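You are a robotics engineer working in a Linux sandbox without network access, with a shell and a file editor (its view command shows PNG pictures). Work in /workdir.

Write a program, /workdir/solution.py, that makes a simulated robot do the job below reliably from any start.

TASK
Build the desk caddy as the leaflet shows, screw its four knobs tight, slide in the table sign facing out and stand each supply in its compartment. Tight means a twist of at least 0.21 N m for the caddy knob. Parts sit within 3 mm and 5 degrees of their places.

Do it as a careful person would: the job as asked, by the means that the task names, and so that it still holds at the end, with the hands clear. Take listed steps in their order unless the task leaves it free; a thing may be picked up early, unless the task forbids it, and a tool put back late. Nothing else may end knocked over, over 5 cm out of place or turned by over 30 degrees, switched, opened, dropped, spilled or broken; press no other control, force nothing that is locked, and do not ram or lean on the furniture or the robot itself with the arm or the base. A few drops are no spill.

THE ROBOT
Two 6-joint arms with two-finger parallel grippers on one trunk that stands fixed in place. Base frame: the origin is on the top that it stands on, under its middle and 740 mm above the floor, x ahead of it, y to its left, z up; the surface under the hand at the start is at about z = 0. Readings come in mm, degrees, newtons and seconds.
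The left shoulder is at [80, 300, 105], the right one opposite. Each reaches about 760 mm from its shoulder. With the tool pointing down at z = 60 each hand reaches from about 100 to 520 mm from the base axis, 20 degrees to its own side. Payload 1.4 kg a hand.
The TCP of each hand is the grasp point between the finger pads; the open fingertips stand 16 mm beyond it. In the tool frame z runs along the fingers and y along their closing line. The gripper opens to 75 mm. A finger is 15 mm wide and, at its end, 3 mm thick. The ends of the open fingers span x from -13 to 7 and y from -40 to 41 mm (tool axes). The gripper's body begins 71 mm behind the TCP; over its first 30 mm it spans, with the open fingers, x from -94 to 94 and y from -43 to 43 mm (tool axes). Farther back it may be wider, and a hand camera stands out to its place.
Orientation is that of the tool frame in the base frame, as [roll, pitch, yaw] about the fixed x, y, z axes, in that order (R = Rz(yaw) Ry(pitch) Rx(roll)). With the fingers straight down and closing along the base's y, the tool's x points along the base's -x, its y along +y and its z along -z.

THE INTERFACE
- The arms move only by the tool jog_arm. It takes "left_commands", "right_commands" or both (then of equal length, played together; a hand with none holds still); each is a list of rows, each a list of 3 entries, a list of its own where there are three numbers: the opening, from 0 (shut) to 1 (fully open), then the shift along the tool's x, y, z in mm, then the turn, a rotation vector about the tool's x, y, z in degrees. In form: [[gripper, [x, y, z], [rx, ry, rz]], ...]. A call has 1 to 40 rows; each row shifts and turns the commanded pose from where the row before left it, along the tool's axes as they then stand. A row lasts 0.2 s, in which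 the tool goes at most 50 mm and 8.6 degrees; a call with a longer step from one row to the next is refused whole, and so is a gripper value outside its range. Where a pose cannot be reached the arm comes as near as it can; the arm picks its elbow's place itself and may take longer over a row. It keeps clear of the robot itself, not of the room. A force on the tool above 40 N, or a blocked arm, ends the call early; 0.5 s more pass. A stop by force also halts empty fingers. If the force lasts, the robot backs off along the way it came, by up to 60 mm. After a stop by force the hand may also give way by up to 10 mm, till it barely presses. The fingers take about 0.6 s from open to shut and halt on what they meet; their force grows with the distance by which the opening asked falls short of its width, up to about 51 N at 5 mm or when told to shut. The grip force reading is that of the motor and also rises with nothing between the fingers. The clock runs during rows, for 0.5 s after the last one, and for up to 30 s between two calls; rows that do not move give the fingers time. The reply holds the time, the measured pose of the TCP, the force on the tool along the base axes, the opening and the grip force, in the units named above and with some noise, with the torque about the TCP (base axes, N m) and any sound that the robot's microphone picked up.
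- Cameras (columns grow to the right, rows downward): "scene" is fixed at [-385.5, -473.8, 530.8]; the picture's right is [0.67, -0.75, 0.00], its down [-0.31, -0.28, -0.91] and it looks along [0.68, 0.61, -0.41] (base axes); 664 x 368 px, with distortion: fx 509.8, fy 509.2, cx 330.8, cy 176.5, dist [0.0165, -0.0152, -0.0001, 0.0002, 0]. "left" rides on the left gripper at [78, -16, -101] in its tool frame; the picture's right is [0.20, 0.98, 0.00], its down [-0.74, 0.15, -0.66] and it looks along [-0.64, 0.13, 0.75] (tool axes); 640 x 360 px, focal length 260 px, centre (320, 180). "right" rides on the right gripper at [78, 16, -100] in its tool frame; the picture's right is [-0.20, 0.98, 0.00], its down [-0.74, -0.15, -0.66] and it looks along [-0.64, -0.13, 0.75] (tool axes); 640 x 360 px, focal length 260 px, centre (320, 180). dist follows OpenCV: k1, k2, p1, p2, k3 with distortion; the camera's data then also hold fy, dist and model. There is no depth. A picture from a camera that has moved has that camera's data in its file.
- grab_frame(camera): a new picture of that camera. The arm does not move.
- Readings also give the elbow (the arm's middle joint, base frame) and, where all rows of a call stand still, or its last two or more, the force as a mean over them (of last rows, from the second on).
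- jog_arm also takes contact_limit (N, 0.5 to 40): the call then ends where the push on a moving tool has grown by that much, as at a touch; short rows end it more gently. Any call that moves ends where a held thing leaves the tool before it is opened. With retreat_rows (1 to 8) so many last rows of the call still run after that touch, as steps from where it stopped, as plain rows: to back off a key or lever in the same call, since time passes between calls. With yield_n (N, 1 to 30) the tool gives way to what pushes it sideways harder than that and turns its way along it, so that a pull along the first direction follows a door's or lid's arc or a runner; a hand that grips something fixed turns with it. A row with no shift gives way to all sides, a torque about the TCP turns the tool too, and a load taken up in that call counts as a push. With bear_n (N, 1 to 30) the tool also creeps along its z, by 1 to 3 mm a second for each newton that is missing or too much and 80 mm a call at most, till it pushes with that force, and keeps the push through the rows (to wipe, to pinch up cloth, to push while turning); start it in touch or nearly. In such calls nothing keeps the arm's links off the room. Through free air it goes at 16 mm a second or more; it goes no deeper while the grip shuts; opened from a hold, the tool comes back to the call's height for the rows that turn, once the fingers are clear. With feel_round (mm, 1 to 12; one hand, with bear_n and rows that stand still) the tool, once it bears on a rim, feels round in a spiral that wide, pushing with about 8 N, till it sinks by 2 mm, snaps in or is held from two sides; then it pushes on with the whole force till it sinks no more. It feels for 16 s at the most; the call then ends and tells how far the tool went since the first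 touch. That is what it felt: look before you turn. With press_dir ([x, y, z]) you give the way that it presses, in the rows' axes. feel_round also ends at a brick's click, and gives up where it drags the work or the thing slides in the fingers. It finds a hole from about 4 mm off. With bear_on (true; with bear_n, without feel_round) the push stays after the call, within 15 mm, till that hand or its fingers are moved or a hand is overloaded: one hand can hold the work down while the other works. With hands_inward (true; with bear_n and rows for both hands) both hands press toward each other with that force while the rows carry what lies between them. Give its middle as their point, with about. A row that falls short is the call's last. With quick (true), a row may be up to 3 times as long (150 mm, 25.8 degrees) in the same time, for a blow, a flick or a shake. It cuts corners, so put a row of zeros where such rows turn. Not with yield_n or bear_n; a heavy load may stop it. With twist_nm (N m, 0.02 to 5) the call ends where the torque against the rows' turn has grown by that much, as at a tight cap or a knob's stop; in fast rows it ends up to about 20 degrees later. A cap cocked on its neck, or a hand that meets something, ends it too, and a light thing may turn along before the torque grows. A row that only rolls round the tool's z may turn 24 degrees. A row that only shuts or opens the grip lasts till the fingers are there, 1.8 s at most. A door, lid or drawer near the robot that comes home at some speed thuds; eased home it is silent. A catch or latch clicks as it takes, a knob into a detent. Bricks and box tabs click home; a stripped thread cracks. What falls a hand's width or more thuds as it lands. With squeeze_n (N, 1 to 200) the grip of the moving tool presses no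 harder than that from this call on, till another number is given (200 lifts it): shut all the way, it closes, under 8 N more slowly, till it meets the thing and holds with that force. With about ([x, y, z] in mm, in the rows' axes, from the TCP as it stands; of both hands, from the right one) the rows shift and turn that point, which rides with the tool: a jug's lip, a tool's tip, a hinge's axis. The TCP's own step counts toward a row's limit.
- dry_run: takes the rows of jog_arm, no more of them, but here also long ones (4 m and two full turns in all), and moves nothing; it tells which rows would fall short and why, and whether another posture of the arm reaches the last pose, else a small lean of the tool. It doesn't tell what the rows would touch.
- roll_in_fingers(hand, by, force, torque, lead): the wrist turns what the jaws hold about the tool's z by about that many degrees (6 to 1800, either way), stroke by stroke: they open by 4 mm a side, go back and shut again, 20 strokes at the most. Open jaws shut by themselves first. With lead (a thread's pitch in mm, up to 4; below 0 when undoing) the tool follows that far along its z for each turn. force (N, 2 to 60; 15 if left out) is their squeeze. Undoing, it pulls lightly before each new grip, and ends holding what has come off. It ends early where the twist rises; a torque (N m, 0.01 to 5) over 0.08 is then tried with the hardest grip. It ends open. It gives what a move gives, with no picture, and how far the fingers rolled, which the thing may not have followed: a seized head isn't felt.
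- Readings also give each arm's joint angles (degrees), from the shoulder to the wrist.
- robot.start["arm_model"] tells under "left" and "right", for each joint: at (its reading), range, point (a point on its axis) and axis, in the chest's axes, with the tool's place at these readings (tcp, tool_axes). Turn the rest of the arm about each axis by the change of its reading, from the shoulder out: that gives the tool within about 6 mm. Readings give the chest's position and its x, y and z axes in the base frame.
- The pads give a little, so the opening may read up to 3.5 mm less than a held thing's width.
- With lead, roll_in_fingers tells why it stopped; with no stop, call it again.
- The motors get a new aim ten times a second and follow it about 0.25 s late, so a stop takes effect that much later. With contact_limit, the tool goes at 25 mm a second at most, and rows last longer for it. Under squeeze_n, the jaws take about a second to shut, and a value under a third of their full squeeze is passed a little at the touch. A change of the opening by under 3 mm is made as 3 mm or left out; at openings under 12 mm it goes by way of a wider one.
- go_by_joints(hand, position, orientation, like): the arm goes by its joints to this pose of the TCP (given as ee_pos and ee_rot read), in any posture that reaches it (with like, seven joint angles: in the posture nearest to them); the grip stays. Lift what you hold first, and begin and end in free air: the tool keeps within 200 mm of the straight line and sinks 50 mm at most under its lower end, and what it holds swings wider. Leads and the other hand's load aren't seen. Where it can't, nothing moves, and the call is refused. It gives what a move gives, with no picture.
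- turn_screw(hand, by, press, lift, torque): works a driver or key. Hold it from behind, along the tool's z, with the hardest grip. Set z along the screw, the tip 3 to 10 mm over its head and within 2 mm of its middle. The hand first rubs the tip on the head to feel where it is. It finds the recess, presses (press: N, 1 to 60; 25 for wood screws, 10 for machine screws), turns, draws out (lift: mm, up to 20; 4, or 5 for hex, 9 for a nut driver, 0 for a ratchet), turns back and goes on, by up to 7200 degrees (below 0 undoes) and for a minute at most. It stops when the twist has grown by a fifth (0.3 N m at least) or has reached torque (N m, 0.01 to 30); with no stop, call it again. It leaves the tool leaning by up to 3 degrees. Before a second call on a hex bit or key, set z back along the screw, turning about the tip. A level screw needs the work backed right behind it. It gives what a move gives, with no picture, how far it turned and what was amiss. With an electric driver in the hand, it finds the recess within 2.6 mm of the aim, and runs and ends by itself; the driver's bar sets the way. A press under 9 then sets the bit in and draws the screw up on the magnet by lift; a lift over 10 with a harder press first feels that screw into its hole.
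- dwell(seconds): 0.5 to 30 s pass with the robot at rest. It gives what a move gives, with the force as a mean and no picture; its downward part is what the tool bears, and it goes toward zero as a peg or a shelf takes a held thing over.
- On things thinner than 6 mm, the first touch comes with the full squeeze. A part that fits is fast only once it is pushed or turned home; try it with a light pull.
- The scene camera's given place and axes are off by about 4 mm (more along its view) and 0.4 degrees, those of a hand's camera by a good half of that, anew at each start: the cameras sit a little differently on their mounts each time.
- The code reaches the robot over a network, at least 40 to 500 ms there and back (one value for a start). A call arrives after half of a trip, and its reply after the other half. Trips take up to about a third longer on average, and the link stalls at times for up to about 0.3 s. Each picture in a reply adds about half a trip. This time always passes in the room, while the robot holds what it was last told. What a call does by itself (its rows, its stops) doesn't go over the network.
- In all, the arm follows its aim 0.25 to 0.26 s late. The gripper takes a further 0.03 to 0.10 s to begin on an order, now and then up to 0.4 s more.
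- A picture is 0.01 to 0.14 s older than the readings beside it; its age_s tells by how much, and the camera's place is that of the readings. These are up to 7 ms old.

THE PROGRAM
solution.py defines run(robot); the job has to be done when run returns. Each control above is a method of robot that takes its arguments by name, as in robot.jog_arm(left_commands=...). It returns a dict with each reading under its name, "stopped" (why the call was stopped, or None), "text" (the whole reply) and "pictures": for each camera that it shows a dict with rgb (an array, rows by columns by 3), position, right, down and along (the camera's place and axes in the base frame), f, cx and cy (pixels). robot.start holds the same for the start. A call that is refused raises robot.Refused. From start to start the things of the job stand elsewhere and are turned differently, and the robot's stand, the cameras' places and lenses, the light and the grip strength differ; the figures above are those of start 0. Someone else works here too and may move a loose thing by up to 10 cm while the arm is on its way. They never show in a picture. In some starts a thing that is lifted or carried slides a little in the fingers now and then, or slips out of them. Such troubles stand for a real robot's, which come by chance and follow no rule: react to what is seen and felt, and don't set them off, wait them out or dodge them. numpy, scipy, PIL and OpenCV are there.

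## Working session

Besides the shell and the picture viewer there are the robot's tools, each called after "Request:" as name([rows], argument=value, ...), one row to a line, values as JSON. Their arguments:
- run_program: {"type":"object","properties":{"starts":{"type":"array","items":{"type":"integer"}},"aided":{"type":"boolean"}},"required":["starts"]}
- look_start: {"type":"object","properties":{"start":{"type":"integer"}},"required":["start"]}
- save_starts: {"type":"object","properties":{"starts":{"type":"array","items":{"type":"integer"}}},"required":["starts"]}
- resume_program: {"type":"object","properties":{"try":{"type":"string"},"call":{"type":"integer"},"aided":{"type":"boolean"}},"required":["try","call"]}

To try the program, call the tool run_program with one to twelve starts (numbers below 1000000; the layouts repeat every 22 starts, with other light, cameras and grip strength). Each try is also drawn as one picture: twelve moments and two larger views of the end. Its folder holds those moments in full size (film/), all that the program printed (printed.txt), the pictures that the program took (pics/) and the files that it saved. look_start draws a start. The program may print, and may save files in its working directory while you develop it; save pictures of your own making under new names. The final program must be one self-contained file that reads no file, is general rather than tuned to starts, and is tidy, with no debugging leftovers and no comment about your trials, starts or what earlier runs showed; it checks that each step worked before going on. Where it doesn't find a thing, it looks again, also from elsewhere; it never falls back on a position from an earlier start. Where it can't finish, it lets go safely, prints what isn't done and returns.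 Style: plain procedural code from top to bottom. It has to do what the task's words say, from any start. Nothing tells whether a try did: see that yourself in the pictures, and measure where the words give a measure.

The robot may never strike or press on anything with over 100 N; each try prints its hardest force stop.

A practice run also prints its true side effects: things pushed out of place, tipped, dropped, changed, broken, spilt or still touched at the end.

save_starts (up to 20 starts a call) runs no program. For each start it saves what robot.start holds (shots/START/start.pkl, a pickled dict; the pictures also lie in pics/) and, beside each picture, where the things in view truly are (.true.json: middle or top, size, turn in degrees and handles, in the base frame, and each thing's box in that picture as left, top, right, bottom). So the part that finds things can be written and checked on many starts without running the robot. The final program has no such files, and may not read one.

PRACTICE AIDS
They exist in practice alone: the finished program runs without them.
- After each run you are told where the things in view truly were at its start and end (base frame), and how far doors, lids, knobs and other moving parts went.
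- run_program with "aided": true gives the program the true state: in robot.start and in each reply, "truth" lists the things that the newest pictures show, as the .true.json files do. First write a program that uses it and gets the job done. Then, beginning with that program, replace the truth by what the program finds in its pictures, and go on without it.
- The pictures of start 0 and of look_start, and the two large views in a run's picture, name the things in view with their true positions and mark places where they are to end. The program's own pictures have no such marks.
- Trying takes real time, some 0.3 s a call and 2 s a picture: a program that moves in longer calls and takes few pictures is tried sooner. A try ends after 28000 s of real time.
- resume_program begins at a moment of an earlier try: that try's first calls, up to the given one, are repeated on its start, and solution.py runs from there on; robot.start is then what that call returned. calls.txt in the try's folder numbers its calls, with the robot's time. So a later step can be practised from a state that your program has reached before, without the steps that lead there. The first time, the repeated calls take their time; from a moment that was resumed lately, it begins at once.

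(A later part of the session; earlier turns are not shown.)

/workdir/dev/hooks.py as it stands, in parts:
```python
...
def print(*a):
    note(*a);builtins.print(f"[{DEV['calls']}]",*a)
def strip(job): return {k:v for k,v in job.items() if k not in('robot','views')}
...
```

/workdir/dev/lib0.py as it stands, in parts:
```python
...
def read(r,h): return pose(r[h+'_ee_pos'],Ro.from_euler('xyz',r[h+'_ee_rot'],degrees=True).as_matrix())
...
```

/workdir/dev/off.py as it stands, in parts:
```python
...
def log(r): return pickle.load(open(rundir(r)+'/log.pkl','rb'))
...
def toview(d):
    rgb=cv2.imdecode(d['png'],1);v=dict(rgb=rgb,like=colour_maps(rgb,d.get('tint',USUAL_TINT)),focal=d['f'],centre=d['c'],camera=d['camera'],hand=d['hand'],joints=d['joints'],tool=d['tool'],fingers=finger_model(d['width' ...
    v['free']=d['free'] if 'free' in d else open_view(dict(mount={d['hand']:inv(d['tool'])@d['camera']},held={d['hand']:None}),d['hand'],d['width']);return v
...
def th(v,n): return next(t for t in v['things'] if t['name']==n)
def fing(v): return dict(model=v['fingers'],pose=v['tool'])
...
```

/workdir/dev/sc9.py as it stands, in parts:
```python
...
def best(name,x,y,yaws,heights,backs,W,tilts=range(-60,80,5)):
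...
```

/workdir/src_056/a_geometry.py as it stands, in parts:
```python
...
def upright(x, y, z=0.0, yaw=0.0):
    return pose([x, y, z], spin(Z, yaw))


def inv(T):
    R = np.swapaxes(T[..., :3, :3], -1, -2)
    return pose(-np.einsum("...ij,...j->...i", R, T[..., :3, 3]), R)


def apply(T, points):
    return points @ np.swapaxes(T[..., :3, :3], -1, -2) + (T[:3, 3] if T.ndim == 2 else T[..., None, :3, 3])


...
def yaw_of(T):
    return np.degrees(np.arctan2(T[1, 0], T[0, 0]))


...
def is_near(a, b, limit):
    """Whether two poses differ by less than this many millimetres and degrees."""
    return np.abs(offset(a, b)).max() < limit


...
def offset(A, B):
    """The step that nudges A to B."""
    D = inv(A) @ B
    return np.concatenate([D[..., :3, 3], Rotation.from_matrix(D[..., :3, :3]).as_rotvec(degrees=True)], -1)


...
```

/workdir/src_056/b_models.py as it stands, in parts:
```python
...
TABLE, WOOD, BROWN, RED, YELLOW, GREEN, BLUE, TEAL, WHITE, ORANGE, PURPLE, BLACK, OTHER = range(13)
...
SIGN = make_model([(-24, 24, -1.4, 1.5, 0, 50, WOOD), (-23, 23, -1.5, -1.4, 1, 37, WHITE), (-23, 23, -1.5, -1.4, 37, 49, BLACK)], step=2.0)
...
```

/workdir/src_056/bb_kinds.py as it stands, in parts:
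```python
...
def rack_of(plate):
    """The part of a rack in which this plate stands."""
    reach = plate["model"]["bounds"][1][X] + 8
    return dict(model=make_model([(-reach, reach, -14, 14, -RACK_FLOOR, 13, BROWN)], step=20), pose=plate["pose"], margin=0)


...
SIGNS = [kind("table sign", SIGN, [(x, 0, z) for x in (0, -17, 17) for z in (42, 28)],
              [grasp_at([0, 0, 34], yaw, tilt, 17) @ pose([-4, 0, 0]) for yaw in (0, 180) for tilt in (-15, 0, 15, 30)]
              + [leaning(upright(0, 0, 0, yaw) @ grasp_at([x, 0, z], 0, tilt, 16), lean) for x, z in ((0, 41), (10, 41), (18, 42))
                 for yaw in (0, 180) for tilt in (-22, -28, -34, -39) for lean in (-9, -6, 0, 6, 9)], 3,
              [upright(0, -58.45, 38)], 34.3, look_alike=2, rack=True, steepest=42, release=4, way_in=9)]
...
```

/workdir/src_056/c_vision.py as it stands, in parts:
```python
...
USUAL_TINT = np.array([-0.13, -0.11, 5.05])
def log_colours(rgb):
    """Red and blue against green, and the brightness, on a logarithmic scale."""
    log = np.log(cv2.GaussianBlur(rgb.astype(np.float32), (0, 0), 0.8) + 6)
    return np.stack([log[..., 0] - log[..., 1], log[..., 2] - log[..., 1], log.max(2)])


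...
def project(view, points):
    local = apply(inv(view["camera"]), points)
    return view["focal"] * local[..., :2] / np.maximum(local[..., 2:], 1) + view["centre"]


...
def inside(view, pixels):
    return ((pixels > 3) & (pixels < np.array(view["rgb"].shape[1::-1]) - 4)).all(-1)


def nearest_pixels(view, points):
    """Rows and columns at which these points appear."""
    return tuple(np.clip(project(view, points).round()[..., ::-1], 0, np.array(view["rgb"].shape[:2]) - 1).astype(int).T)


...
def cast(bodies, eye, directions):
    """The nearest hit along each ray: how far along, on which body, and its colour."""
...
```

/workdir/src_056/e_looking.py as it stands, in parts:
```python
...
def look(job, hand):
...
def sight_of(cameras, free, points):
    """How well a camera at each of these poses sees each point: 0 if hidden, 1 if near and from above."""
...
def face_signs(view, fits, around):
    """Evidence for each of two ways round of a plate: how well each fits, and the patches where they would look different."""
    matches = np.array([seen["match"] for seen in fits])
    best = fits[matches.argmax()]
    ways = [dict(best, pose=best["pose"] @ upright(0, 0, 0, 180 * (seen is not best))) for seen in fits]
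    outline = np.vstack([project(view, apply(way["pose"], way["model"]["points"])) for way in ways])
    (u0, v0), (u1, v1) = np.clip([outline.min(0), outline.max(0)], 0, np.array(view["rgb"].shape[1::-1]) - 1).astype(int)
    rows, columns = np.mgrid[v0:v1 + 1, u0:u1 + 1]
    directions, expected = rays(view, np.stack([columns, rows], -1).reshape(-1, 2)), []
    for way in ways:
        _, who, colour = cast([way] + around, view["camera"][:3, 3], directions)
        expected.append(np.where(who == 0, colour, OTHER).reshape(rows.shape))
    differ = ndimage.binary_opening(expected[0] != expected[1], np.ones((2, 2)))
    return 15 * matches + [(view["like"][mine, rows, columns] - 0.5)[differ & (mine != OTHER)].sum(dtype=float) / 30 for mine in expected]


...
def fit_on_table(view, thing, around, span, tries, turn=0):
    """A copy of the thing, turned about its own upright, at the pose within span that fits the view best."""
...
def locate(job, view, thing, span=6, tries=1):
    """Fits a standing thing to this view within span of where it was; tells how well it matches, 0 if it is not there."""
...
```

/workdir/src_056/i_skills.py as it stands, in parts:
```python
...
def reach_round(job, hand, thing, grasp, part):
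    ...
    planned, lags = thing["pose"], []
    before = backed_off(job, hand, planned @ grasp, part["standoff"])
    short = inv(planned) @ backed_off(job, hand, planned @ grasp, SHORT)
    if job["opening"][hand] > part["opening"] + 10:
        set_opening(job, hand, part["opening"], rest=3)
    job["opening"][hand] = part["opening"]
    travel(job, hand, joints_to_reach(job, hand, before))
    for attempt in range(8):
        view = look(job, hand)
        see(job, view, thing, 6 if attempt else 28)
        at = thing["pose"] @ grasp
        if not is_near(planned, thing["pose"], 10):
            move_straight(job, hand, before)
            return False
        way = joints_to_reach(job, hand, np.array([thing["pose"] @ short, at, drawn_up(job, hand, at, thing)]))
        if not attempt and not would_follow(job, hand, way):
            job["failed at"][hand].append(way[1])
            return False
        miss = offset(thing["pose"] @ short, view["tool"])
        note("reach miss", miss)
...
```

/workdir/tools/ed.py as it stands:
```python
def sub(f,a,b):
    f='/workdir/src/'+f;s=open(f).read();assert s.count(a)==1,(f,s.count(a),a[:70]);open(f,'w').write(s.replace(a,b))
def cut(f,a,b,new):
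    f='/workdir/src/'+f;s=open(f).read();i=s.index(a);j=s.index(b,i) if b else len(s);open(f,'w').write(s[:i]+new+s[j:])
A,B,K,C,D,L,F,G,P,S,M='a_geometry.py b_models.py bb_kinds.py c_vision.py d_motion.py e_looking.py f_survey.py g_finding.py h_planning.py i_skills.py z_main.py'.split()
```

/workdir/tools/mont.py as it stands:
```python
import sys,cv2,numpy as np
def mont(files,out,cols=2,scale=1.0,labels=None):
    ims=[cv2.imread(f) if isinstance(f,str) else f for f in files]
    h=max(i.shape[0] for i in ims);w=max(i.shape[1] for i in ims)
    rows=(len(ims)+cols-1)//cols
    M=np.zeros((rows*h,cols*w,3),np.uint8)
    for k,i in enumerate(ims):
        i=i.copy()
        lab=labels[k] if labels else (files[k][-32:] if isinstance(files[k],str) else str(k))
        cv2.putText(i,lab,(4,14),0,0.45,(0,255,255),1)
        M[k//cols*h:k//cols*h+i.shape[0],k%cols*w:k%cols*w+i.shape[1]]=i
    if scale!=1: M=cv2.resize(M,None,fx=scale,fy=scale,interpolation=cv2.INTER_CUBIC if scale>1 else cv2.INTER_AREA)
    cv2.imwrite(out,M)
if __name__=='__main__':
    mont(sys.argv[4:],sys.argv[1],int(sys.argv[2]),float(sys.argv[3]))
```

```bash
cd /workdir && cat src/g_finding.py src/z_main.py
```

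```text
def table_share(views, points):
    """For each point, how much of the sight of it goes through to the bare table."""
    sight, table = np.zeros((2, len(points)))
    for view in views:
        weight = clear_sight(view, points)
        weight = weight ** 2 * (weight > 0.04)
        sight, table = sight + weight, table + weight * view["like"][TABLE][nearest_pixels(view, points)]
    return table / (sight + 1e-9)


def map_room(job, views):
    """Notes where the leaflets and the walls begin, and where the table is covered by something unknown."""
    for view in views:
        note_cover(job, view)
    places = table_places(10)
    x, y = places[:, 0, X], places[0, :, Y]
    share = table_share(views, places.reshape(-1, 3)).reshape(len(x), len(y))
    bare, surely_bare = share > 0.15, share > 0.85 * np.percentile(share, 90)
    covered = ~ndimage.binary_opening(bare, np.ones((3, 3))) & (x > NEAREST_LEAFLET)[:, None]
    far = np.where(ndimage.binary_opening(covered, np.ones((7, 9))), x[:, None], x[-1]).min(0) - 5
    lanes = y[surely_bare[x < NEAREST_LEAFLET].mean(0) > 0.25]
    right, left = lanes.min(initial=-NEAREST_WALL), lanes.max(initial=NEAREST_WALL)
    rows = x[surely_bare[:, (right <= y) & (y <= left)].mean(1) > 0.15]
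    job["far edge"], job["side edges"] = (y, ndimage.minimum_filter1d(far, 5)), (right, left)
    job["back wall"] = min(np.percentile(far, 85), rows.max(initial=NEAREST_BACK_WALL))
    job["clutter"] = KDTree(places[~bare][is_vacant(job, places[~bare], 25), :2])


def note_cover(job, view):
    """Notes for each pixel how far off the nearest known thing is that covers it."""
    view["cover"] = np.full(view["rgb"].shape[:2], 1e4, np.float32)
    middles = [(apply(inv(view["camera"]) @ t["pose"], t["model"]["points"].mean(0)), t) for t in standing_things(job)]
    for middle, thing in sorted(middles, key=lambda m: -m[0][Z]):
        if middle[Z] > 80:
            outline = project(view, apply(thing["pose"], thing["model"]["points"])).astype(np.int32)
            cv2.fillConvexPoly(view["cover"], cv2.convexHull(outline), float(middle[Z]))


def clear_sight(view, points):
    """How well the view shows each point, where no known thing is in the way."""
    depth = apply(inv(view["camera"]), points)[..., Z]
    return sight_of(view["camera"], view["free"], points) * (depth < view["cover"][nearest_pixels(view, points)])


def agreement(views, poses, marks, colours):
    """For each pose, how well the views agree that these marks have one of these colours."""
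    points = apply(poses, np.array(marks, float))
    sight, match = np.full(points.shape[:2], 0.1), np.zeros(points.shape[:2])
    for view in views:
        near = np.flatnonzero(sight_of(view["camera"], view["free"], points[:, 0]) > 0.06)
        weight = clear_sight(view, points[near].reshape(-1, 3)).reshape(-1, len(marks))
        image = np.max([widened(view, colour, 4) for colour in colours], 0)
        sight[near] += weight
        match[near] += weight * image[nearest_pixels(view, points[near])].T
    return (match / sight).mean(1)


def grounded(job, places):
    """These places, on the table or on the base."""
    on_base = np.abs(apply(inv(job["caddy"]["pose"]), places)[:, :2]).max(1) < 70
    return np.c_[places[:, :2], FLOOR * on_base]


def is_vacant(job, places, margin=8):
    """Which of these places are not taken by anything known."""
    spots = grounded(job, places)[:, None] + [0, 0, 9]
    return np.min([gap_to_room(job, spots, 0)] + [gap_to_thing(t, spots, margin) for t in standing_things(job)], 0) > 0


def solitude(job, places):
    """Less than 1 for places within something large and unknown."""
    return 1 - 0.5 * ramp(job["clutter"].query_ball_point(places[:, :2], 60, return_length=True), 20, 50)


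def likely_poses(job, views, thing):
    """Where the thing may be, the best first: its colours are there and not round about."""
    marks, colours, (reach, _, length) = thing["marks"], thing["colours"], thing["model"]["bounds"][1]
    rest, places = centred(thing, thing["rest"]), grounded(job, table_places(6).reshape(-1, 3))
    places = places[is_vacant(job, places) & (is_lying(thing) | (places[:, Z] == 0))]
    first = agreement(views, pose(places) @ rest, marks[np.abs(apply(rest, marks)[:, :2]).max(1) < 1], colours)
    first -= agreement(views, pose(places), [(0, 0, 15 + (2 * reach if is_lying(thing) else length))], colours) / 2
    places = places[np.argsort(-first * solitude(job, places))[:max(1, min(700, (first > 0.2).sum()))]]
    poses = (pose(places[:, None], spin(Z, np.arange(0, 360.0, 10 if has_heading(thing) else 360))) @ rest).reshape(-1, 4, 4)
    about = np.array([*(spin(Z, np.arange(0, 360.0, 90)) @ [reach + 14, 0, 0.7 * length]), (0, 0, length + 14), (0, 0, -14)])
    scores = agreement(views, poses, marks, colours) - agreement(views, poses, about[apply(rest, about)[:, Z] > 0], colours)
    scores *= solitude(job, poses[:, :3, 3])
    if thing["rack"]:
        scores *= ramp(agreement(views, poses, RACK_MARKS, [BROWN]), -0.1, 0.5)
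    found = []
    while len(found) < 5 + thing["count"] and scores.max() > 0.15:
        found.append(poses[scores.argmax()])
        note("likely", thing["name"], scores.max(), found[-1][:2, 3], yaw_of(found[-1]))
        scores[np.linalg.norm((poses - found[-1])[:, :2, 3], axis=1) < 35] = 0
    return found


def confirm(job, views, thing):
    """Fits the thing to the views that show its supposed place best; tells how well they bear it out."""
    corners, marks = apply(thing["pose"], np.array(thing["model"]["bounds"])), apply(thing["pose"], thing["marks"])
    sights = np.array([sight_of(v["camera"], v["free"], corners).min() * (clear_sight(v, marks) > 0).mean() for v in views])
    found, matches = [], []
    for n in np.argsort(-sights)[:min(6, (sights > 0.06).sum())]:
        matches.append(locate(job, views[n], thing, 24 if thing["thickness"] > 28 else 12))
        if matches[-1]:
            found.append([*thing["pose"][:3, 3], yaw_of(thing["pose"] @ inv(thing["rest"]))])
            shift = np.subtract(found, found[-1])
            shift = np.median(np.c_[shift[:, :3], wrap(shift[:, 3], 360 / len(thing["signs"]))], 0)
            thing["pose"] = levelled(pose(shift[:3]) @ turned(thing["pose"], shift[3]), thing["rest"])
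    note("confirm", thing["name"], thing["pose"][:2, 3], np.array(matches))
    return sum(sorted(matches)[-3:]) / np.clip(len(matches), 1.3, 3)


def has_room(job, thing):
    """Whether the thing can be where it is supposed to be, without being inside anything known."""
    marks = apply(thing["pose"], thing["marks"])
    return is_vacant(job, marks[:1])[0] and (thing["rack"] or all(gap_to_thing(rack, marks[None], 0) > 0 for rack in job["racks"]))


def find(job, views, kind, least=0.45):
    """Looks in the views for the lost things of this kind, which must match this well; lying ones a little better."""
    for rest in kind["rests"]:
        lost, candidates = [t for t in lost_things(job) if t["name"] == kind["name"]], []
        for view in views if lost else []:
            note_cover(job, view)
        for guess in likely_poses(job, views, dict(lost[0], rest=rest)) if lost else []:
            seen = dict(lost[0], rest=pose([0, 0, guess[Z, 3]], rest[:3, :3]), pose=guess, signs=0 * lost[0]["signs"], state="loose")
            candidates.append((confirm(job, views, seen), seen))
        for match, seen in sorted(candidates, key=lambda c: -c[0]):
            if lost and match > least + 0.08 * is_lying(seen) and has_room(job, seen):
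                lost.pop(0).update(seen)
                job["racks"] += [rack_of(seen)] * seen["rack"]
                note("found", seen["name"], match, seen["pose"][:3, 3], yaw_of(seen["pose"]), seen["signs"])


def lost_things(job):
    return [t for t in job["things"] if t["state"] == "lost"]


def pushed_aside(job):
    """The things that can no longer stand where they were seen, since the caddy has come there."""
    return [t for t in standing_things(job)[1:]
            if not is_lying(t) and gap_to_thing(job["caddy"], raised(t["pose"], 3)[None, :3, 3], t["thickness"] / 2) < -5]


def find_caddy(job, views):
    """Looks in the views for the caddy near where it was."""
    seen = [dict(job["caddy"]) for _ in views]
    matches = [locate(job, view, caddy, 112) for view, caddy in zip(views, seen)]
    if max(matches, default=0) > 0.4:
        job["caddy"].update(seen[np.argmax(matches)], state="loose")


def look_round(job, places, count, earlier=()):
    """Takes up to count pictures of these places with each hand that is near them."""
    views = []
    for hand in job["hands"]:
        near = places[np.linalg.norm(places - arm_root(hand), axis=1) < 660]
        if len(near) > len(places) / 5:
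            views += look_over(job, hand, near[::1 + len(near) // 400], count, [*earlier, *views])
    return views


def survey(job):
    """Maps the table and finds the things on it, with closer looks at all that is not bare table."""
    views = get_bearings(job)
    map_room(job, views)
    for _ in range(3):
        views += look_round(job, np.pad(job["clutter"].data, ((0, 0), (0, 1))), 4, views)
        for least in (0.6, 0.45):
            for kind in KINDS:
                find(job, views, kind, least)
            map_room(job, views)
        if not lost_things(job):
            break
    job["floor"] = OVER_CLUTTER


def search(job, thing):
    """Looks for a lost thing, first round where it was last seen and then farther off."""
    job["floor"], views, places = OVER_EVERYTHING, [], table_places(25).reshape(-1, 3)
    for hand in [hand for hand in job["hands"] if not job["held"][hand]]:
        job["opening"][hand] = 0
    for radius, count in ((150, 3), (300, 4), (2000, 8)):
        near = places[np.linalg.norm(places - thing.get("pose", job["caddy"]["pose"])[:3, 3], axis=1) < radius]
        views += look_round(job, near[gap_to_room(job, near[:, None], 0) > 0], count, views)
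        if thing is job["caddy"]:
            find_caddy(job, views)
        else:
            find(job, views, thing)
        if thing["state"] != "lost":
            job["floor"] = OVER_CLUTTER
            return
    raise RuntimeError(f"the {thing['name']} is nowhere to be seen")


# ---------------------------------------------------------------- the job

def new_job(robot):
    caddy = dict(name="caddy", model=BASE, rest=np.eye(4), signs=np.zeros(1), rack=False, margin=0, state="lost")
    job = {"robot": robot, "reading": robot.start, "random": np.random.default_rng(0), "troubles": 0,
           "caddy": caddy, "things": [caddy] + [dict(kind, state="lost", missing=False) for kind in KINDS for _ in range(kind["count"])],
           "racks": [], "hands": list(SIDE), "at work": None, "held": dict.fromkeys(SIDE),
           "error": dict.fromkeys(SIDE, arm_error(0 * USUAL_ERRORS)), "tint": dict.fromkeys(SIDE, USUAL_TINT),
           "opening": dict.fromkeys(SIDE, 75), "lead": dict.fromkeys(SIDE, np.zeros(6)), "aim known": dict.fromkeys(SIDE, False),
           "failed at": {hand: [] for hand in SIDE}, "aim": {}, "mount": {}}
    for hand in SIDE:
        picture = robot.start["pictures"][hand]
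        axes = Rotation.from_matrix(np.array([picture["right"], picture["down"], picture["along"]]).T).as_matrix()
        job["mount"][hand] = inv(read_pose(robot.start, hand)) @ pose(picture["position"], axes)
        job["aim"][hand] = motor_joints(job, hand)
    return job


def attempt(job, action, *arguments):
    """Runs an action and recovers from a mishap; tells whether it went without one."""
    try:
        action(job, *arguments)
        return True
    except (RuntimeError, job["robot"].Refused) as trouble:
        print("Trouble:", trouble)
        if action is not recover:
            attempt(job, recover)
        return False


def recover(job):
    """After a mishap, notes whether the hand still has its thing, lets go of anything else and lifts the hand clear."""
    hand = job["at work"]
    if hand:
        job["failed at"][hand].append(job["aim"][hand])
        thing, width = job["held"][hand], job["reading"][hand + "_gripper_width"]
        if thing and width < max(1.2, thing["thickness"] - 5):
            job["held"][hand], thing["state"] = None, "lost"
        elif thing and thing["state"] == "threaded":
            job["held"][hand] = None
            build_in(job, thing, thing["seat"], "started")
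        if not job["held"][hand] and job["opening"][hand] == 0 and width > 1.2:
            set_opening(job, hand, width + WAY_OUT, rest=3)
        start = true_pose(job, hand, job["aim"][hand])
        path = straight_path(job, hand, start, raised(start, np.clip(150 - start[Z, 3], 5, 70)), 10)
        drive(job, hand, path[np.minimum.accumulate(joint_room(path)) > 1])


def advance(job, things):
    """Does the next action toward building in one of these things; a lost one is looked for at once and again at last."""
    for thing in [job["caddy"]] + things:
        if thing["state"] == "lost" and (thing is job["caddy"] or not thing["missing"] or all(t["missing"] for t in things)):
            thing["missing"] = True
            search(job, thing)
        thing["missing"] = thing["state"] == "lost"
    for thing in pushed_aside(job):
        thing["state"] = "lost"
        search(job, thing)
    action, plan = choose(job, [t for t in things if t["state"] != "lost"])
    action(job, *plan)


def build_one(job, things):
    """Builds in one of these things, trying again after mishaps; tells whether that worked."""
    job["troubles"] = 0
    forget_failures(job)
    for _ in range(60):
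        checkpoint(job, "before " + things[0]["name"])
        job["troubles"] += not attempt(job, advance, things)
        if any(t["state"] == "built" for t in things):
            return True
        if job["troubles"] > 8:
            break
    return False


def do_step(job, kinds):
    """Builds in all things of these kinds; tells whether they are all in."""
    names = [kind["name"] for kind in kinds]
    while True:
        left = [t for t in job["things"] if t["name"] in names and t["state"] != "built"]
        if not left or not build_one(job, left):
            return not left


def put_away(job, hand):
    """Sets down what the hand still holds."""
    spots = free_spots(job, job["held"][hand], 300)
    tools = spots @ inv(job["held"][hand]["grip"])
    set_down(job, hand, spots[strain(job, hand, np.stack([tools, raised(tools, 50)], 1), 50).argmin()])


def finish_job(job):
    """Frees and parks the hands; a plate that does not go back into its rack is left on the table."""
    for hand in sorted(SIDE, key=lambda hand: hand != job["at work"]):
        for tries in range(4):
            if job["held"][hand]:
                if tries > 1:
                    job["held"][hand].update(rack=False, rests=[np.eye(4)])
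                attempt(job, put_away, hand)
        any(attempt(job, park, hand) for _ in range(2))
    left = [t["name"] for t in job["things"][1:] if t["state"] != "built"]
    print("Not done: " + ", ".join(left) if left else "The caddy is built and filled.")


def run(robot):
    job = new_job(robot)
    if any(attempt(job, survey) for _ in range(3)):
        for kinds in STEPS:
            if not do_step(job, kinds):
                break
    finish_job(job)
```

```bash
cd /workdir && ls runs | tail -70 | tr '\n' ' ' && du -sh runs && cat > dev/z2.py <<'E'
exec(open('/workdir/dev/off.py').read())
def note(*a): pass
# z2.py OUT RUNS: colours of the visible face of the racked sign
out=[]
for r in sys.argv[2:]:
    L=log(r);V=[(l[1],l[2]) for l in L if l[0]=='view']
    ref=[th(d,'table sign') for c,d in V if any(t['name']=='table sign' and t['state']=='loose' for t in d['things'])]
    if not ref: continue
    ref=ref[-1]['pose'];n=0
    for c,d in V:
        ts=[t for t in d['things'] if t['name']=='table sign']
        if ts and ts[0]['state'] in('held','built'): break
        eye=apply(inv(ref),d['camera'][:3,3])
        if np.linalg.norm(eye)>400: continue
        p=project(dict(camera=d['camera'],focal=d['f'],centre=d['c']),apply(ref,np.array([[0,0,25.]])))[0]
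        if not(30<p[0]<610 and 30<p[1]<330): continue
        v=toview(d)
        if sight_of(v['camera'],v['free'],apply(ref,np.array([[0,0,25.]])))[0]<0.1: continue
        if np.linalg.norm(eye)>260 and np.random.rand()<.6: continue
        t=dict(SIGNS[0],pose=ref,rest=SIGNS[0]['rests'][0])
        if yaw_of(ref)>0: t['pose']=ref@upright(0,0,0,180)
        around=[fing(v),rack_of(t)]
        fits=[fit_on_table(v,t,around,12,1,k) for k in (0,180)]
        old=face_signs(v,fits,around);s=max(fits,key=lambda f:f['match'])
        if s['share']<.4: continue
        T=s['pose'] if s is fits[0] else s['pose']@upright(0,0,0,180)
        eye=apply(inv(T),v['camera'][:3,3]);side=np.sign(eye[Y])
        P=apply(T,np.array([(x,side*1.55,z) for x in range(-18,19,4) for z in range(10,45,3)]));px=project(v,P)
        ok=inside(v,px)&(cast([dict(t,pose=T)]+around,v['camera'][:3,3],P-v['camera'][:3,3])[0]>.99)
        if ok.sum()<10: continue
        area=abs(eye[Y])/np.linalg.norm(eye-[0,0,25])**3*v['focal']**2*12*ok.sum()
        rr,cc=nearest_pixels(v,P[ok]);lc=log_colours(v['rgb'])[:,rr,cc]-(d.get('tint',USUAL_TINT)-USUAL_TINT*[1,1,0])[:,None]
        out.append(dict(r=r,c=c,eye=eye,printed=side<0,area=area,wood=v['like'][WOOD][rr,cc].astype(float).mean(),white=v['like'][WHITE][rr,cc].astype(float).mean(),black=v['like'][BLACK][rr,cc].astype(float).mean(),brown=v['like'][BROWN][rr,cc].astype(float).mean(),lc=np.median(lc,1),old=old[0]-old[1],share=s['share']))
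pickle.dump(out,open(sys.argv[1],'wb'));print(len(out))
E
(timeout 570 python3 dev/z2.py v/s1.pkl $(ls runs | grep -E "^056") $(ls runs | grep -E "^051") & timeout 570 python3 dev/z2.py v/s2.pkl $(ls runs | grep -E "^055")  $(ls runs | grep -E "^050"); wait)
```

```text
040_start281 040_start282 040_start283 040_start284 043_start0 044_start311 044_start313 044_start325 044_start326 044_start327 044_start328 045_start330 045_start331 045_start332 045_start334 045_start336 045_start339 045_start340 045_start342 045_start344 045_start346 045_start347 045_start351 046_start347 047_start347 048_start272 048_start284 049_start352 049_start354 049_start356 049_start359 049_start360 049_start363 049_start364 049_start368 050_start374 050_start377 050_start379 050_start387 050_start389 050_start390 050_start392 050_start393 051_start397 051_start398 051_start399 051_start405 051_start409 051_start412 051_start414 051_start416 052_start18 053_start18 054_start18 055_start418 055_start419 055_start420 055_start434 055_start436 055_start438 055_start458 055_start460 056_start463 056_start465 056_start467 056_start471 056_start474 056_start478 056_start480 056_start482 29G	runs
593
653
```

```bash
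cd /workdir && df -h /workdir | tail -1 && cat > dev/z3.py <<'E'
import pickle,numpy as np
np.set_printoptions(precision=2,suppress=True,linewidth=190)
D=pickle.load(open('v/s1.pkl','rb'))+pickle.load(open('v/s2.pkl','rb'))
for lo,hi in((0,60),(60,120),(120,200),(200,400),(400,900),(900,1e9)):
  for pr in (True,False):
    E=[d for d in D if lo<=d['area']<hi and d['printed']==pr]
    if not E: continue
    q=lambda k:np.percentile([k(d) for d in E],[0,5,50,95,100])
    print(lo,hi,pr,len(E),'wood',q(lambda d:d['wood']),'b',q(lambda d:d['lc'][1]),'a-b',q(lambda d:d['lc'][0]-d['lc'][1]),'oldwrong',sum(d['old']<0 for d in E))
E
python3 dev/z3.py
```

```text
/dev/vda        252G   32G   51G  39% /
0 60 True 25 wood [0.01 0.31 0.89 0.97 0.99] b [-0.37 -0.36 -0.25 -0.13 -0.13] a-b [0.03 0.19 0.37 0.54 0.63] oldwrong 19
0 60 False 29 wood [0.34 0.38 0.75 0.98 0.98] b [-1.01 -0.76 -0.38 -0.28 -0.25] a-b [0.43 0.5  0.6  1.33 1.66] oldwrong 11
60 120 True 37 wood [0.03 0.04 0.13 0.39 0.42] b [-0.37 -0.15 -0.11 -0.08 -0.08] a-b [0.08 0.1  0.16 0.22 0.69] oldwrong 16
60 120 False 19 wood [0.15 0.2  0.96 0.99 1.  ] b [-0.85 -0.42 -0.35 -0.32 -0.28] a-b [0.47 0.49 0.53 0.78 1.44] oldwrong 1
120 200 True 56 wood [0.03 0.04 0.09 0.25 0.34] b [-0.15 -0.14 -0.11 -0.09 -0.07] a-b [0.09 0.11 0.15 0.21 0.24] oldwrong 12
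120 200 False 50 wood [0.14 0.61 0.94 1.   1.  ] b [-0.84 -0.4  -0.37 -0.34 -0.31] a-b [0.51 0.51 0.56 0.6  1.38] oldwrong 0
200 400 True 131 wood [0.   0.03 0.06 0.23 0.49] b [-0.17 -0.13 -0.11 -0.08 -0.07] a-b [0.08 0.1  0.14 0.2  0.29] oldwrong 19
200 400 False 128 wood [0.5  0.82 0.94 0.99 1.  ] b [-0.43 -0.41 -0.38 -0.34 -0.26] a-b [0.3  0.52 0.56 0.61 0.64] oldwrong 0
400 900 True 76 wood [0.   0.01 0.04 0.13 0.35] b [-0.19 -0.12 -0.1  -0.07 -0.07] a-b [0.07 0.08 0.12 0.18 0.29] oldwrong 2
400 900 False 340 wood [0.65 0.88 0.95 0.99 1.  ] b [-0.44 -0.43 -0.4  -0.36 -0.33] a-b [0.49 0.55 0.6  0.63 0.65] oldwrong 0
900 1000000000.0 True 27 wood [0.   0.01 0.02 0.04 0.04] b [-0.13 -0.12 -0.07 -0.07 -0.07] a-b [0.08 0.09 0.09 0.16 0.16] oldwrong 0
900 1000000000.0 False 328 wood [0.78 0.88 0.94 0.99 1.  ] b [-0.43 -0.42 -0.4  -0.39 -0.35] a-b [0.5  0.55 0.59 0.62 0.64] oldwrong 0
```

```bash
cd /workdir && for r in runs/05[0156]_*; do grep -H "at grasp" $r/notes.txt; done | python3 -c "
import sys,re
n=0
for l in sys.stdin:
    v=[float(x) for x in re.findall(r'-?\d+\.?\d*',l.split('at grasp')[1])];n+=1
    if max(map(abs,v))>7: print(l.strip()[:150])
print(n)"; grep -n "def is_near" -A6 src/*.py
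```

```text
runs/050_start377/notes.txt:[1166 1783s] at grasp [   3.84    0.89    2.01   -0.35   -1.17 -179.97]
runs/056_start465/notes.txt:[1008 1537s] at grasp [ -6.46   1.47   2.1   45.71   0.3  173.86]
618
src/a_geometry.py:71:def is_near(a, b, limit):
src/a_geometry.py-72-    """Whether two poses differ by less than this many millimetres and degrees."""
src/a_geometry.py-73-    return np.abs(offset(a, b)).max() < limit
src/a_geometry.py-74-
src/a_geometry.py-75-
src/a_geometry.py-76-def nudge(T, step):
src/a_geometry.py-77-    """T moved in its own axes by three shifts and a rotation vector."""
```

```bash
cd /workdir && cat src/h_planning.py
```

```text
# ---------------------------------------------------------------- choosing hand, grasp and seat

EASY, HARDEST = 2.7, 14
WAY_OUT, WAY_BACK, SHORT, LIFT, STROKE_STEP, PRESS = 12, 28, 22, 18, 7.0, 17
CADDY_OUTLINE = np.array([(x, y, 8) for x in range(-70, 71, 20) for y in range(-70, 71, 20) if 70 in (abs(x), abs(y))], float)


def supposing(job, thing, **changes):
    """The job as it would be with the thing changed so, and that thing."""
    moved = dict(thing, **changes)
    things = [moved if t is thing else t for t in job["things"]]
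    return dict(job, things=things, caddy=things[0]), moved


def tilt_of(tools):
    return np.degrees(np.arccos(np.clip(-tools[..., Z, Z], -1, 1)))


def failures_near(job, hand, q, degrees):
    """For each row of postures, how many of the earlier mishaps were this near to one of them."""
    return sum((np.abs(q - failed).max(2).min(1) < degrees for failed in job["failed at"][hand]), np.zeros(len(q)))


def forget_failures(job):
    job["failed at"] = {hand: [] for hand in SIDE}


def strain(job, hand, tools, width, ignore=None):
    """For each row of tool poses, how near it comes to the joints' limits, to things and to earlier mishaps; infinite if too near."""
    q = joints_to_reach(job, hand, tools)
    room, gap, failures = joint_room(q).min(1), np.zeros(len(q)), failures_near(job, hand, q, 7)
    within = (room > 1) & (failures < 3)
    if within.any():
        gaps, heights = clearance(job, hand, q[within].reshape(-1, 6), width, ignore=ignore)
        gap[within] = np.minimum(gaps, 4 * heights).reshape(within.sum(), -1).min(1)
    chance = job["random"].uniform(0, min(job["troubles"], 4) / 2, len(q))
    near_limits = 1.5 * ramp(room, 16, 3) + 2 * ramp(room, 4, 1)
    near_things = (1 + job["troubles"]) * ramp(gap, 7 + min(job["troubles"], 4), 0)
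    return np.where(gap > 0, near_limits + near_things + tilt_of(tools[:, 0]) / 50 + 2 * failures + chance, np.inf)


def eased(job, hand, tools, drop=0, room=6):
    """These tool poses, pitched about a point this far under the fingers where a joint would have less than this room."""
    pivot = -(np.expand_dims(drop, -1) * tools[..., Z, :3])[..., None, :]
    options = tools[..., None, :, :] @ pose(pivot, spin(Y, np.array([0, 4, -4, 8, -8, 12, -12, 16, -16, 21, -21.0]))) @ pose(-pivot)
    best = np.minimum(joint_room(joints_to_reach(job, hand, options)), room).argmax(-1)
    return np.take_along_axis(options, best[..., None, None, None], -3)[..., 0, :, :]


def backed_off(job, hand, at, distance, drop=0):
    """Tool poses back from these along the fingers, and more upward where the camera hangs low under the hand."""
    upward = ramp(-at[..., Z, X], 0.55, 0.95)
    return eased(job, hand, at @ pose(-distance * np.stack([upward, 0 * upward, 1 - upward / 2], -1)), drop)


def drawn_up(job, hand, at, thing):
    """Tool poses after a thing is lifted and drawn back, away from the arm's root; one from a rack is only pitched about its foot."""
    out = (thing["pose"][:3, 3] - arm_root(hand)) * [1, 1, 0]
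    away = pose(out / 4 * ramp(np.linalg.norm(out), 120, 90))
    return backed_off(job, hand, away @ raised(at, LIFT), 12, at[..., Z, 3] * thing["rack"])


def strain_to_take(job, hand, thing, grasps):
    at = thing["pose"] @ grasps
    before = backed_off(job, hand, at, thing["standoff"])
    eyes = (before @ job["mount"][hand])[:, None, :3, 3]
    sight_lines = eyes + np.linspace(0.3, 1, 20)[:, None] * (apply(thing["pose"], thing["marks"][0]) - eyes)
    hidden = ramp(gap_to_things(dict(job, racks=[]), sight_lines, np.zeros(20), thing), 12, 0)
    tools = np.stack([at, before, backed_off(job, hand, at, SHORT + 5), drawn_up(job, hand, at, thing)], 1)
    lever = np.abs(grasps[:, Z, 3] - thing["marks"][0, Z]) * np.hypot(*thing["pose"][:2, Z])
    cost = strain(supposing(job, thing, margin=-3)[0], hand, tools, thing["opening"])
    return cost + hidden + askew(thing, grasps) / 8 + lever / 15


def waiting_height(job, thing):
    """How high over its seat a thing is clear of all that is in the caddy."""
    return max(thing["entry"] + 20, job["caddy"]["model"]["bounds"][1][Z] + 10 - thing["seats"][0][Z, 3])


def strain_to_seat(job, hand, thing, seats, grasps):
    """The strain for each seat with each grasp; the camera should see much of the caddy from over the seat."""
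    tools, which = np.unique((seats[:, None] @ flattened(thing, grasps)).reshape(-1, 4, 4).round(5), axis=0, return_inverse=True)
    at, caddy = job["caddy"]["pose"] @ raised(tools, thing["release"]), job["caddy"]["pose"]
    over = raised(at, waiting_height(job, thing) - thing["release"])
    swung = [turned(raised(at, 25 * (n % 2)), angle) for n, angle in enumerate(thing["swing"] + thing["swing"][-1:])]
    cost = strain(job, hand, np.stack([at, over] + swung, 1), thing["thickness"] + WAY_OUT)
    cost += ramp(np.linalg.norm(at[:, :2, 3] - arm_root(hand)[:2], axis=1), 380, 560)
    seen = sight_of(over @ job["mount"][hand], open_view(job, hand, thing["thickness"]), apply(caddy, CADDY_OUTLINE)) > 0
    cost += 2 * ramp(seen.mean(1), 0.5, 0.15) + np.where((tilt_of(at) > thing["steepest"]) | (seen.mean(1) < 0.15), np.inf, 0)
    return cost[which].reshape(len(seats), -1)


def is_in(thing):
    return thing["state"] in ("started", "built")


def free_seats(job, thing):
    taken = [t["seat"][:3, 3] for t in job["things"] if is_in(t) and t["name"] == thing["name"]]
    return np.array([s for s in thing["seats"] if all(np.linalg.norm(s[:3, 3] - place) > 20 for place in taken)])


def way_to_take(job, hand, thing, grasps):
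    """The hand, the thing, those of the grasps by which it can take the thing, and their strain.

    The grasp in which a thing is held counts as the harder the more often it has failed.
    """
    if job["held"][hand]:
        return hand, thing, inv(thing["grip"])[None], np.full(1, 2.0 * thing["tries"])
    cost = strain_to_take(job, hand, thing, grasps)
    return hand, thing, grasps[np.isfinite(cost)], cost[np.isfinite(cost)]


def ways_to_take(job, things, grasps="grasps"):
    """The ways in which the hands can take one of the things, the easiest first; a thing that is held goes before all."""
    pairs = [(hand, held) for hand, held in job["held"].items() if held] or [(hand, t) for hand in job["hands"] for t in things]
    ways = [way_to_take(job, hand, thing, thing[grasps]) for hand, thing in pairs]
    return sorted([way for way in ways if len(way[3])], key=lambda way: way[3].min())


def best_way(job, ways):
    """The least strain with which a thing can be built in, and the hand, thing, grasp and seat for it."""
    best = (np.inf,)
    for hand, thing, grasps, taking in ways:
        if taking.min(initial=np.inf) < best[0]:
            seats = free_seats(job, thing)
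            cost = taking + strain_to_seat(job, hand, thing, seats, grasps)
            seat, grasp = np.unravel_index(cost.argmin(), cost.shape)
            if cost.min() < best[0]:
                best = (cost.min(), hand, thing, grasps[grasp], seats[seat])
    return best


def gap_on_table(job, points, ignore):
    """For each row of points near the table, the least gap to things, fixtures and whatever else lies about."""
    radii = np.zeros(points.shape[1])
    clutter = job["clutter"].query(points[..., :2])[0].min(1)
    return np.minimum.reduce([gap_to_things(job, points, radii, ignore), gap_to_fixtures(job, points, radii), clutter,
                              gap_to_balls(points, radii, COLUMN_BALLS[:, :3], COLUMN_BALLS[:, 3] + 25)])


def slide_path(start, goal):
    """Poses by which the caddy slides and turns from start to goal, both included."""
    shift, turn = (goal - start)[:3, 3], wrap(yaw_of(goal) - yaw_of(start))
    shares = np.linspace(0, 1, int(max(np.linalg.norm(shift) / 8, abs(turn) / 4)) + 2)
    return pose(shares[:, None] * shift) @ turned(start, shares * turn)


def best_handle(job, goal):
    """The least strain with which the caddy can be slid to the goal, and the hand, part and grasp for it."""
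    caddy, best = job["caddy"], (np.inf,)
    path = slide_path(caddy["pose"], goal)
    gaps = gap_on_table(job, apply(path, CADDY_OUTLINE), caddy)
    if gaps.min() < min(10, gaps[0] - 1):
        return best
    for hand in [hand for hand in job["hands"] if not job["held"][hand]]:
        for part in [t for t in job["things"] if t["state"] == "built" and len(t["handles"])]:
            grasps = part["seat"] @ part["handles"]
            along = path[::3] @ grasps[:, None]
            along = np.concatenate([along, (goal @ grasps)[:, None], raised(goal @ grasps, 50)[:, None]], 1)
            at = caddy["pose"] @ grasps
            cost = strain(job, hand, np.stack([at, backed_off(job, hand, at, part["standoff"])], 1), part["opening"])
            cost += strain(job, hand, along, part["opening"], caddy)
            if cost.min() < best[0]:
                best = (cost.min(), hand, part, grasps[cost.argmin()])
    return best


def best_slide(job, strain_there, limit, least=0.0):
    """The best new pose for the caddy if, with the trouble of getting there, it makes a strain less than the limit."""
    caddy, best = job["caddy"], None
    goals = shifted(caddy["pose"], 70, 35, range(-150, 151, 30 if limit < HARDEST / 2 else 15))
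    steps = offset(caddy["pose"], goals)
    trouble = 1 + np.linalg.norm(steps[:, :2], axis=1) / 50 + np.abs(steps[:, 5]) / 120
    for n in np.argsort(trouble)[1:]:
        if trouble[n] + least > limit:
            break
        handle = best_handle(job, goals[n])
        if np.isfinite(handle[0]):
            cost = trouble[n] + handle[0] / 3 + strain_there(supposing(job, caddy, pose=goals[n])[0])
            if cost < limit:
                limit, best = cost - 0.3, handle[1:] + (goals[n],)
    return limit, best


def strain_with_relay(job, things):
    """The least strain with which one of the things can be taken and, in another grasp if need be, built in."""
    for _, thing, _, taking in ways_to_take(job, things)[:1]:
        grasps = thing["grasps"]
        return taking.min() + best_way(job, [(hand, thing, grasps, np.zeros(len(grasps))) for hand in job["hands"]])[0]
    return np.inf


def free_spots(job, thing, count, lying=False):
    """Poses for the thing: in its rack, or on bare parts of the table, drawn by chance."""
    if thing["rack"]:
        return turned(levelled(thing["taken at"], thing["rest"]), [0, 180])
    places = job["random"].uniform([40, -750, 0], [400, 750, 0], (40 * count, 3))
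    places = places[gap_on_table(job, places[:, None] + [0, 0, 15], thing) > 55 + 30 * lying][:count]
    return pose(places, spin(Z, job["random"].uniform(0, 360, len(places)))) @ centred(thing, thing["rests"][lying])


def best_relay(job, ways, strain_there, limit, lying=False):
    """The best spot to put a thing on if, with the trouble of getting it there, that makes a strain less than the limit."""
    best = None
    for hand, thing, grasps, taking in [way for way in ways if job["held"][way[0]] or not way[1]["rack"]][:2]:
        spots = free_spots(job, thing, 300, lying)
        for spot in spots[np.argsort(np.linalg.norm((spots - job["caddy"]["pose"])[:, :2, 3], axis=1))[:150]]:
            there, moved = supposing(dict(job, held=dict.fromkeys(SIDE)), thing, pose=spot)
            bringing = 2 + taking * (not job["held"][hand]) + strain_to_take(there, hand, moved, flattened(thing, grasps))
            if bringing.min() + 0.5 < limit:
                cost = bringing.min() + strain_there(there, moved)
                if cost < limit:
                    limit, best = cost - 0.3, (hand, thing, grasps[bringing.argmin()], spot)
    return limit, best


def strain_to_go_on(job, thing):
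    return strain_with_relay(job, [thing])


def may_take(hand, q, width, room, gap):
    """Whether these postures keep this room to the joints' limits and this gap to the robot's own zones."""
    return (joint_room(q) > room) & (gap_to_zones(hand, q, width) > gap)


def best_stroke(job, knob):
    """The strain of the longest clockwise stroke round a knob on its stud, and the hand, knob and grasps along it."""
    grasps, strokes = turned(raised(knob["seat"] @ knob["grasps"][0], 1), np.arange(360, -360, -STROKE_STEP)), []
    tools = job["caddy"]["pose"] @ grasps
    for hand in job["hands"]:
        free = np.isfinite(strain(job, hand, np.stack([tools, raised(tools, knob["standoff"])], 1), knob["opening"]))
        for force, width, room in ((0, knob["thickness"] + WAY_BACK, 9), (PRESS, knob["thickness"], 4)):
            q = pressing(job, hand, tools, force)
            free &= may_take(hand, q, width, room, 9) & (failures_near(job, hand, q[:, None], 12) == 0)
        strokes += [(50 / len(grasps[stretch]) + 0.4 * (hand != job["at work"]), hand, knob, grasps[stretch])
                    for stretch in ndimage.find_objects(ndimage.label(free)[0]) if len(grasps[stretch]) > 7]
    return min(strokes, key=lambda stroke: stroke[0], default=(np.inf,))


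def tightening_plans(job, knobs):
    """Plans toward tightening the first of the knobs, the best last."""
    limit, *stroke = best_stroke(job, knobs[0])
    slide = best_slide(job, lambda there: best_stroke(there, knobs[0])[0], min(limit, HARDEST), 2)[1] if limit > 5 else None
    return [(tighten, stroke), (slide_caddy, slide)]


def easier_plans(job, ways, limit):
    """Plans to slide the caddy or to stand a thing elsewhere after which it is built in with less strain, the best last."""
    def after_slide(there):
        return best_way(there, [way_to_take(there, *way[:3]) for way in ways[:2]])[0]

    def after_relay(there, moved):
        return best_way(there, ways_to_take(there, [moved]))[0]

    limit, slide = best_slide(job, after_slide, limit, ways[0][3].min())
    return [(slide_caddy, slide), (relay, best_relay(job, ways, after_relay, limit)[1])]


def clearing_plans(job, things):
    """Plans to get the caddy or a neighbour out of the way to one of the things, the best last."""
    def afterwards(there, *_):
        return strain_with_relay(there, things)

    neighbours = [t for t in standing_things(job)[1:] if t["name"] != things[0]["name"]
                  and np.linalg.norm((t["pose"] - things[0]["pose"])[:2, 3]) < 160]
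    limit, slide = best_slide(job, afterwards, min(afterwards(job), HARDEST) + job["troubles"], 3)
    return [(slide_caddy, slide), (relay, best_relay(job, ways_to_take(job, neighbours), afterwards, limit)[1])]


def building_plans(job, things):
    """Plans toward building in one of the things, the best last."""
    ways = ways_to_take(job, things)
    limit, *way = best_way(job, ways)
    note("direct", things[0]["name"], limit)
    return [(build, way)] + (easier_plans(job, ways, min(limit, HARDEST)) if ways and limit > EASY else [])


def turning_plans(job, things):
    """A plan to lay one of the things that lies on its side where it can be stood up."""
    ways = [way for way in ways_to_take(job, things, "overhand") if is_lying(way[1])]
    return [(relay, best_relay(job, ways, strain_to_go_on, HARDEST + 6, lying=True)[1])]


def thinning_plans(job, things):
    """A plan to stand what is nearest to the caddy or to the first of the things farther off."""
    def distance(thing):
        return min(np.linalg.norm(apply(t["pose"], middle)[:2] - thing["pose"][:2, 3]) - size
                   for t, middle, size in ((job["caddy"], np.zeros(3), 70), (things[0], things[0]["marks"][0], 0)))

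    neighbours = [t for t in standing_things(job)[1:] if t is not things[0] and distance(t) < 130]
    ways = sorted(ways_to_take(job, neighbours), key=lambda way: distance(way[1]))
    return [(relay, best_relay(job, ways, lambda _, moved: 0 if distance(moved) > 130 else np.inf, HARDEST + 6)[1])]


def choose(job, things):
    """What to do next toward building in one of these things: a function and its arguments.

    Any other thing that a hand holds or that lies on the base is stood on the table first.
    Where there is no plan, postures that failed are allowed again and the things are now and then looked for anew.
    """
    started = [t for t in things if t["state"] == "started"]
    on_base = [t for t in standing_things(job) if is_lying(t) and grounded(job, apply(t["pose"], t["marks"]))[:, Z].any()]
    strays = [way for way in ways_to_take(job, on_base) if all(way[1] is not t for t in things)]
    if strays:
        planners = [lambda *_: [(relay, best_relay(job, strays, strain_to_go_on, HARDEST)[1])]]
    else:
        planners = [tightening_plans] if started else [building_plans, clearing_plans, turning_plans]
    for planner in planners + [thinning_plans] * (job["troubles"] > 2):
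        for action, plan in reversed(planner(job, started or things)):
            if plan:
                note("choice", planner.__name__, action.__name__, plan[0], plan[1]["name"], *((tilt_of(plan[2]), plan[3][:3, 3], yaw_of(plan[3] @ inv(plan[1]["rest"]))) if len(plan) > 3 else [len(plan[2])]))
                return action, plan
    forget_failures(job)
    for thing in things:
        if thing["state"] == "loose" and job["troubles"] % 4 == 1:
            thing["state"] = "lost"
    raise RuntimeError(f"no hand can get on with the {things[0]['name']}")
```

```bash
cd /workdir && python3 - <<'E'
exec(open('/workdir/tools/ed.py').read())
sub(L,'''    """Evidence for each of two ways round of a plate: how well each fits, and the patches where they would look different."""
''','''    """Evidence for each of two ways round of a plate: how well each fits, and the patches where they would look different.

    The sign's print has no one colour; all that counts there is whether the face in view is plain wood.
    """
''')
sub(L,'''    differ = ndimage.binary_opening(expected[0] != expected[1], np.ones((2, 2)))
''','''    if best["model"] is SIGN:
        face, wood = ndimage.binary_erosion(expected[0] != expected[1], np.ones((3, 3))), view["like"][WOOD, rows, columns] - 0.5
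        return np.array([np.where(mine == WOOD, wood, -wood)[face].sum(dtype=float) / 30 for mine in expected])
    differ = ndimage.binary_opening(expected[0] != expected[1], np.ones((2, 2)))
''')
sub(S,'''    view = look(job, hand)
    locate(job, view, thing)
    note("at grasp", offset(thing["pose"] @ grasp, view["tool"]))
''','''    view, planned = look(job, hand), thing["pose"]
    locate(job, view, thing)
    note("at grasp", offset(thing["pose"] @ grasp, view["tool"]))
    if not is_near(planned, thing["pose"], 12):
        raise RuntimeError(f"the {thing['name']} stands otherwise than it seemed")
''')
E
(timeout 570 python3 dev/z2.py v/s1.pkl $(ls runs | grep -E "^056") $(ls runs | grep -E "^051") & timeout 570 python3 dev/z2.py v/s2.pkl $(ls runs | grep -E "^055")  $(ls runs | grep -E "^050"); wait); python3 - <<'E'
import pickle,numpy as np
np.set_printoptions(precision=2,suppress=True,linewidth=190)
D=pickle.load(open('v/s1.pkl','rb'))+pickle.load(open('v/s2.pkl','rb'))
for lo,hi in((0,60),(60,120),(120,200),(200,400),(400,900),(900,1e9)):
  for pr in (True,False):
    E=[d for d in D if lo<=d['area']<hi and d['printed']==pr]
    if E: print(lo,hi,pr,len(E),np.percentile([d['old'] for d in E],[0,5,50,95,100]),'wrong',sum(d['old']<0 for d in E))
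E
```

```text
565
675
0 60 True 24 [-0.61  0.    0.    0.21  1.12] wrong 1
0 60 False 26 [0.   0.   0.   0.   0.07] wrong 0
60 120 True 32 [-0.86 -0.04  3.27  9.93 11.64] wrong 2
60 120 False 18 [-1.75 -0.26  4.82  7.79 11.33] wrong 1
120 200 True 56 [ 0.19  2.55  5.75 15.24 18.52] wrong 0
120 200 False 47 [-3.97  1.28  8.13 18.24 21.05] wrong 2
200 400 True 135 [ 0.82  2.67  9.99 27.98 57.97] wrong 0
200 400 False 127 [-1.4   5.27 15.22 33.25 42.42] wrong 1
400 900 True 87 [ 3.16 11.94 40.54 76.21 88.67] wrong 0
400 900 False 329 [  8.7   19.67  46.48  85.33 112.68] wrong 0
900 1000000000.0 True 27 [ 42.65  76.54  90.56 207.83 281.86] wrong 0
900 1000000000.0 False 332 [ 41.35  43.57  77.8  165.21 288.5 ] wrong 0
```

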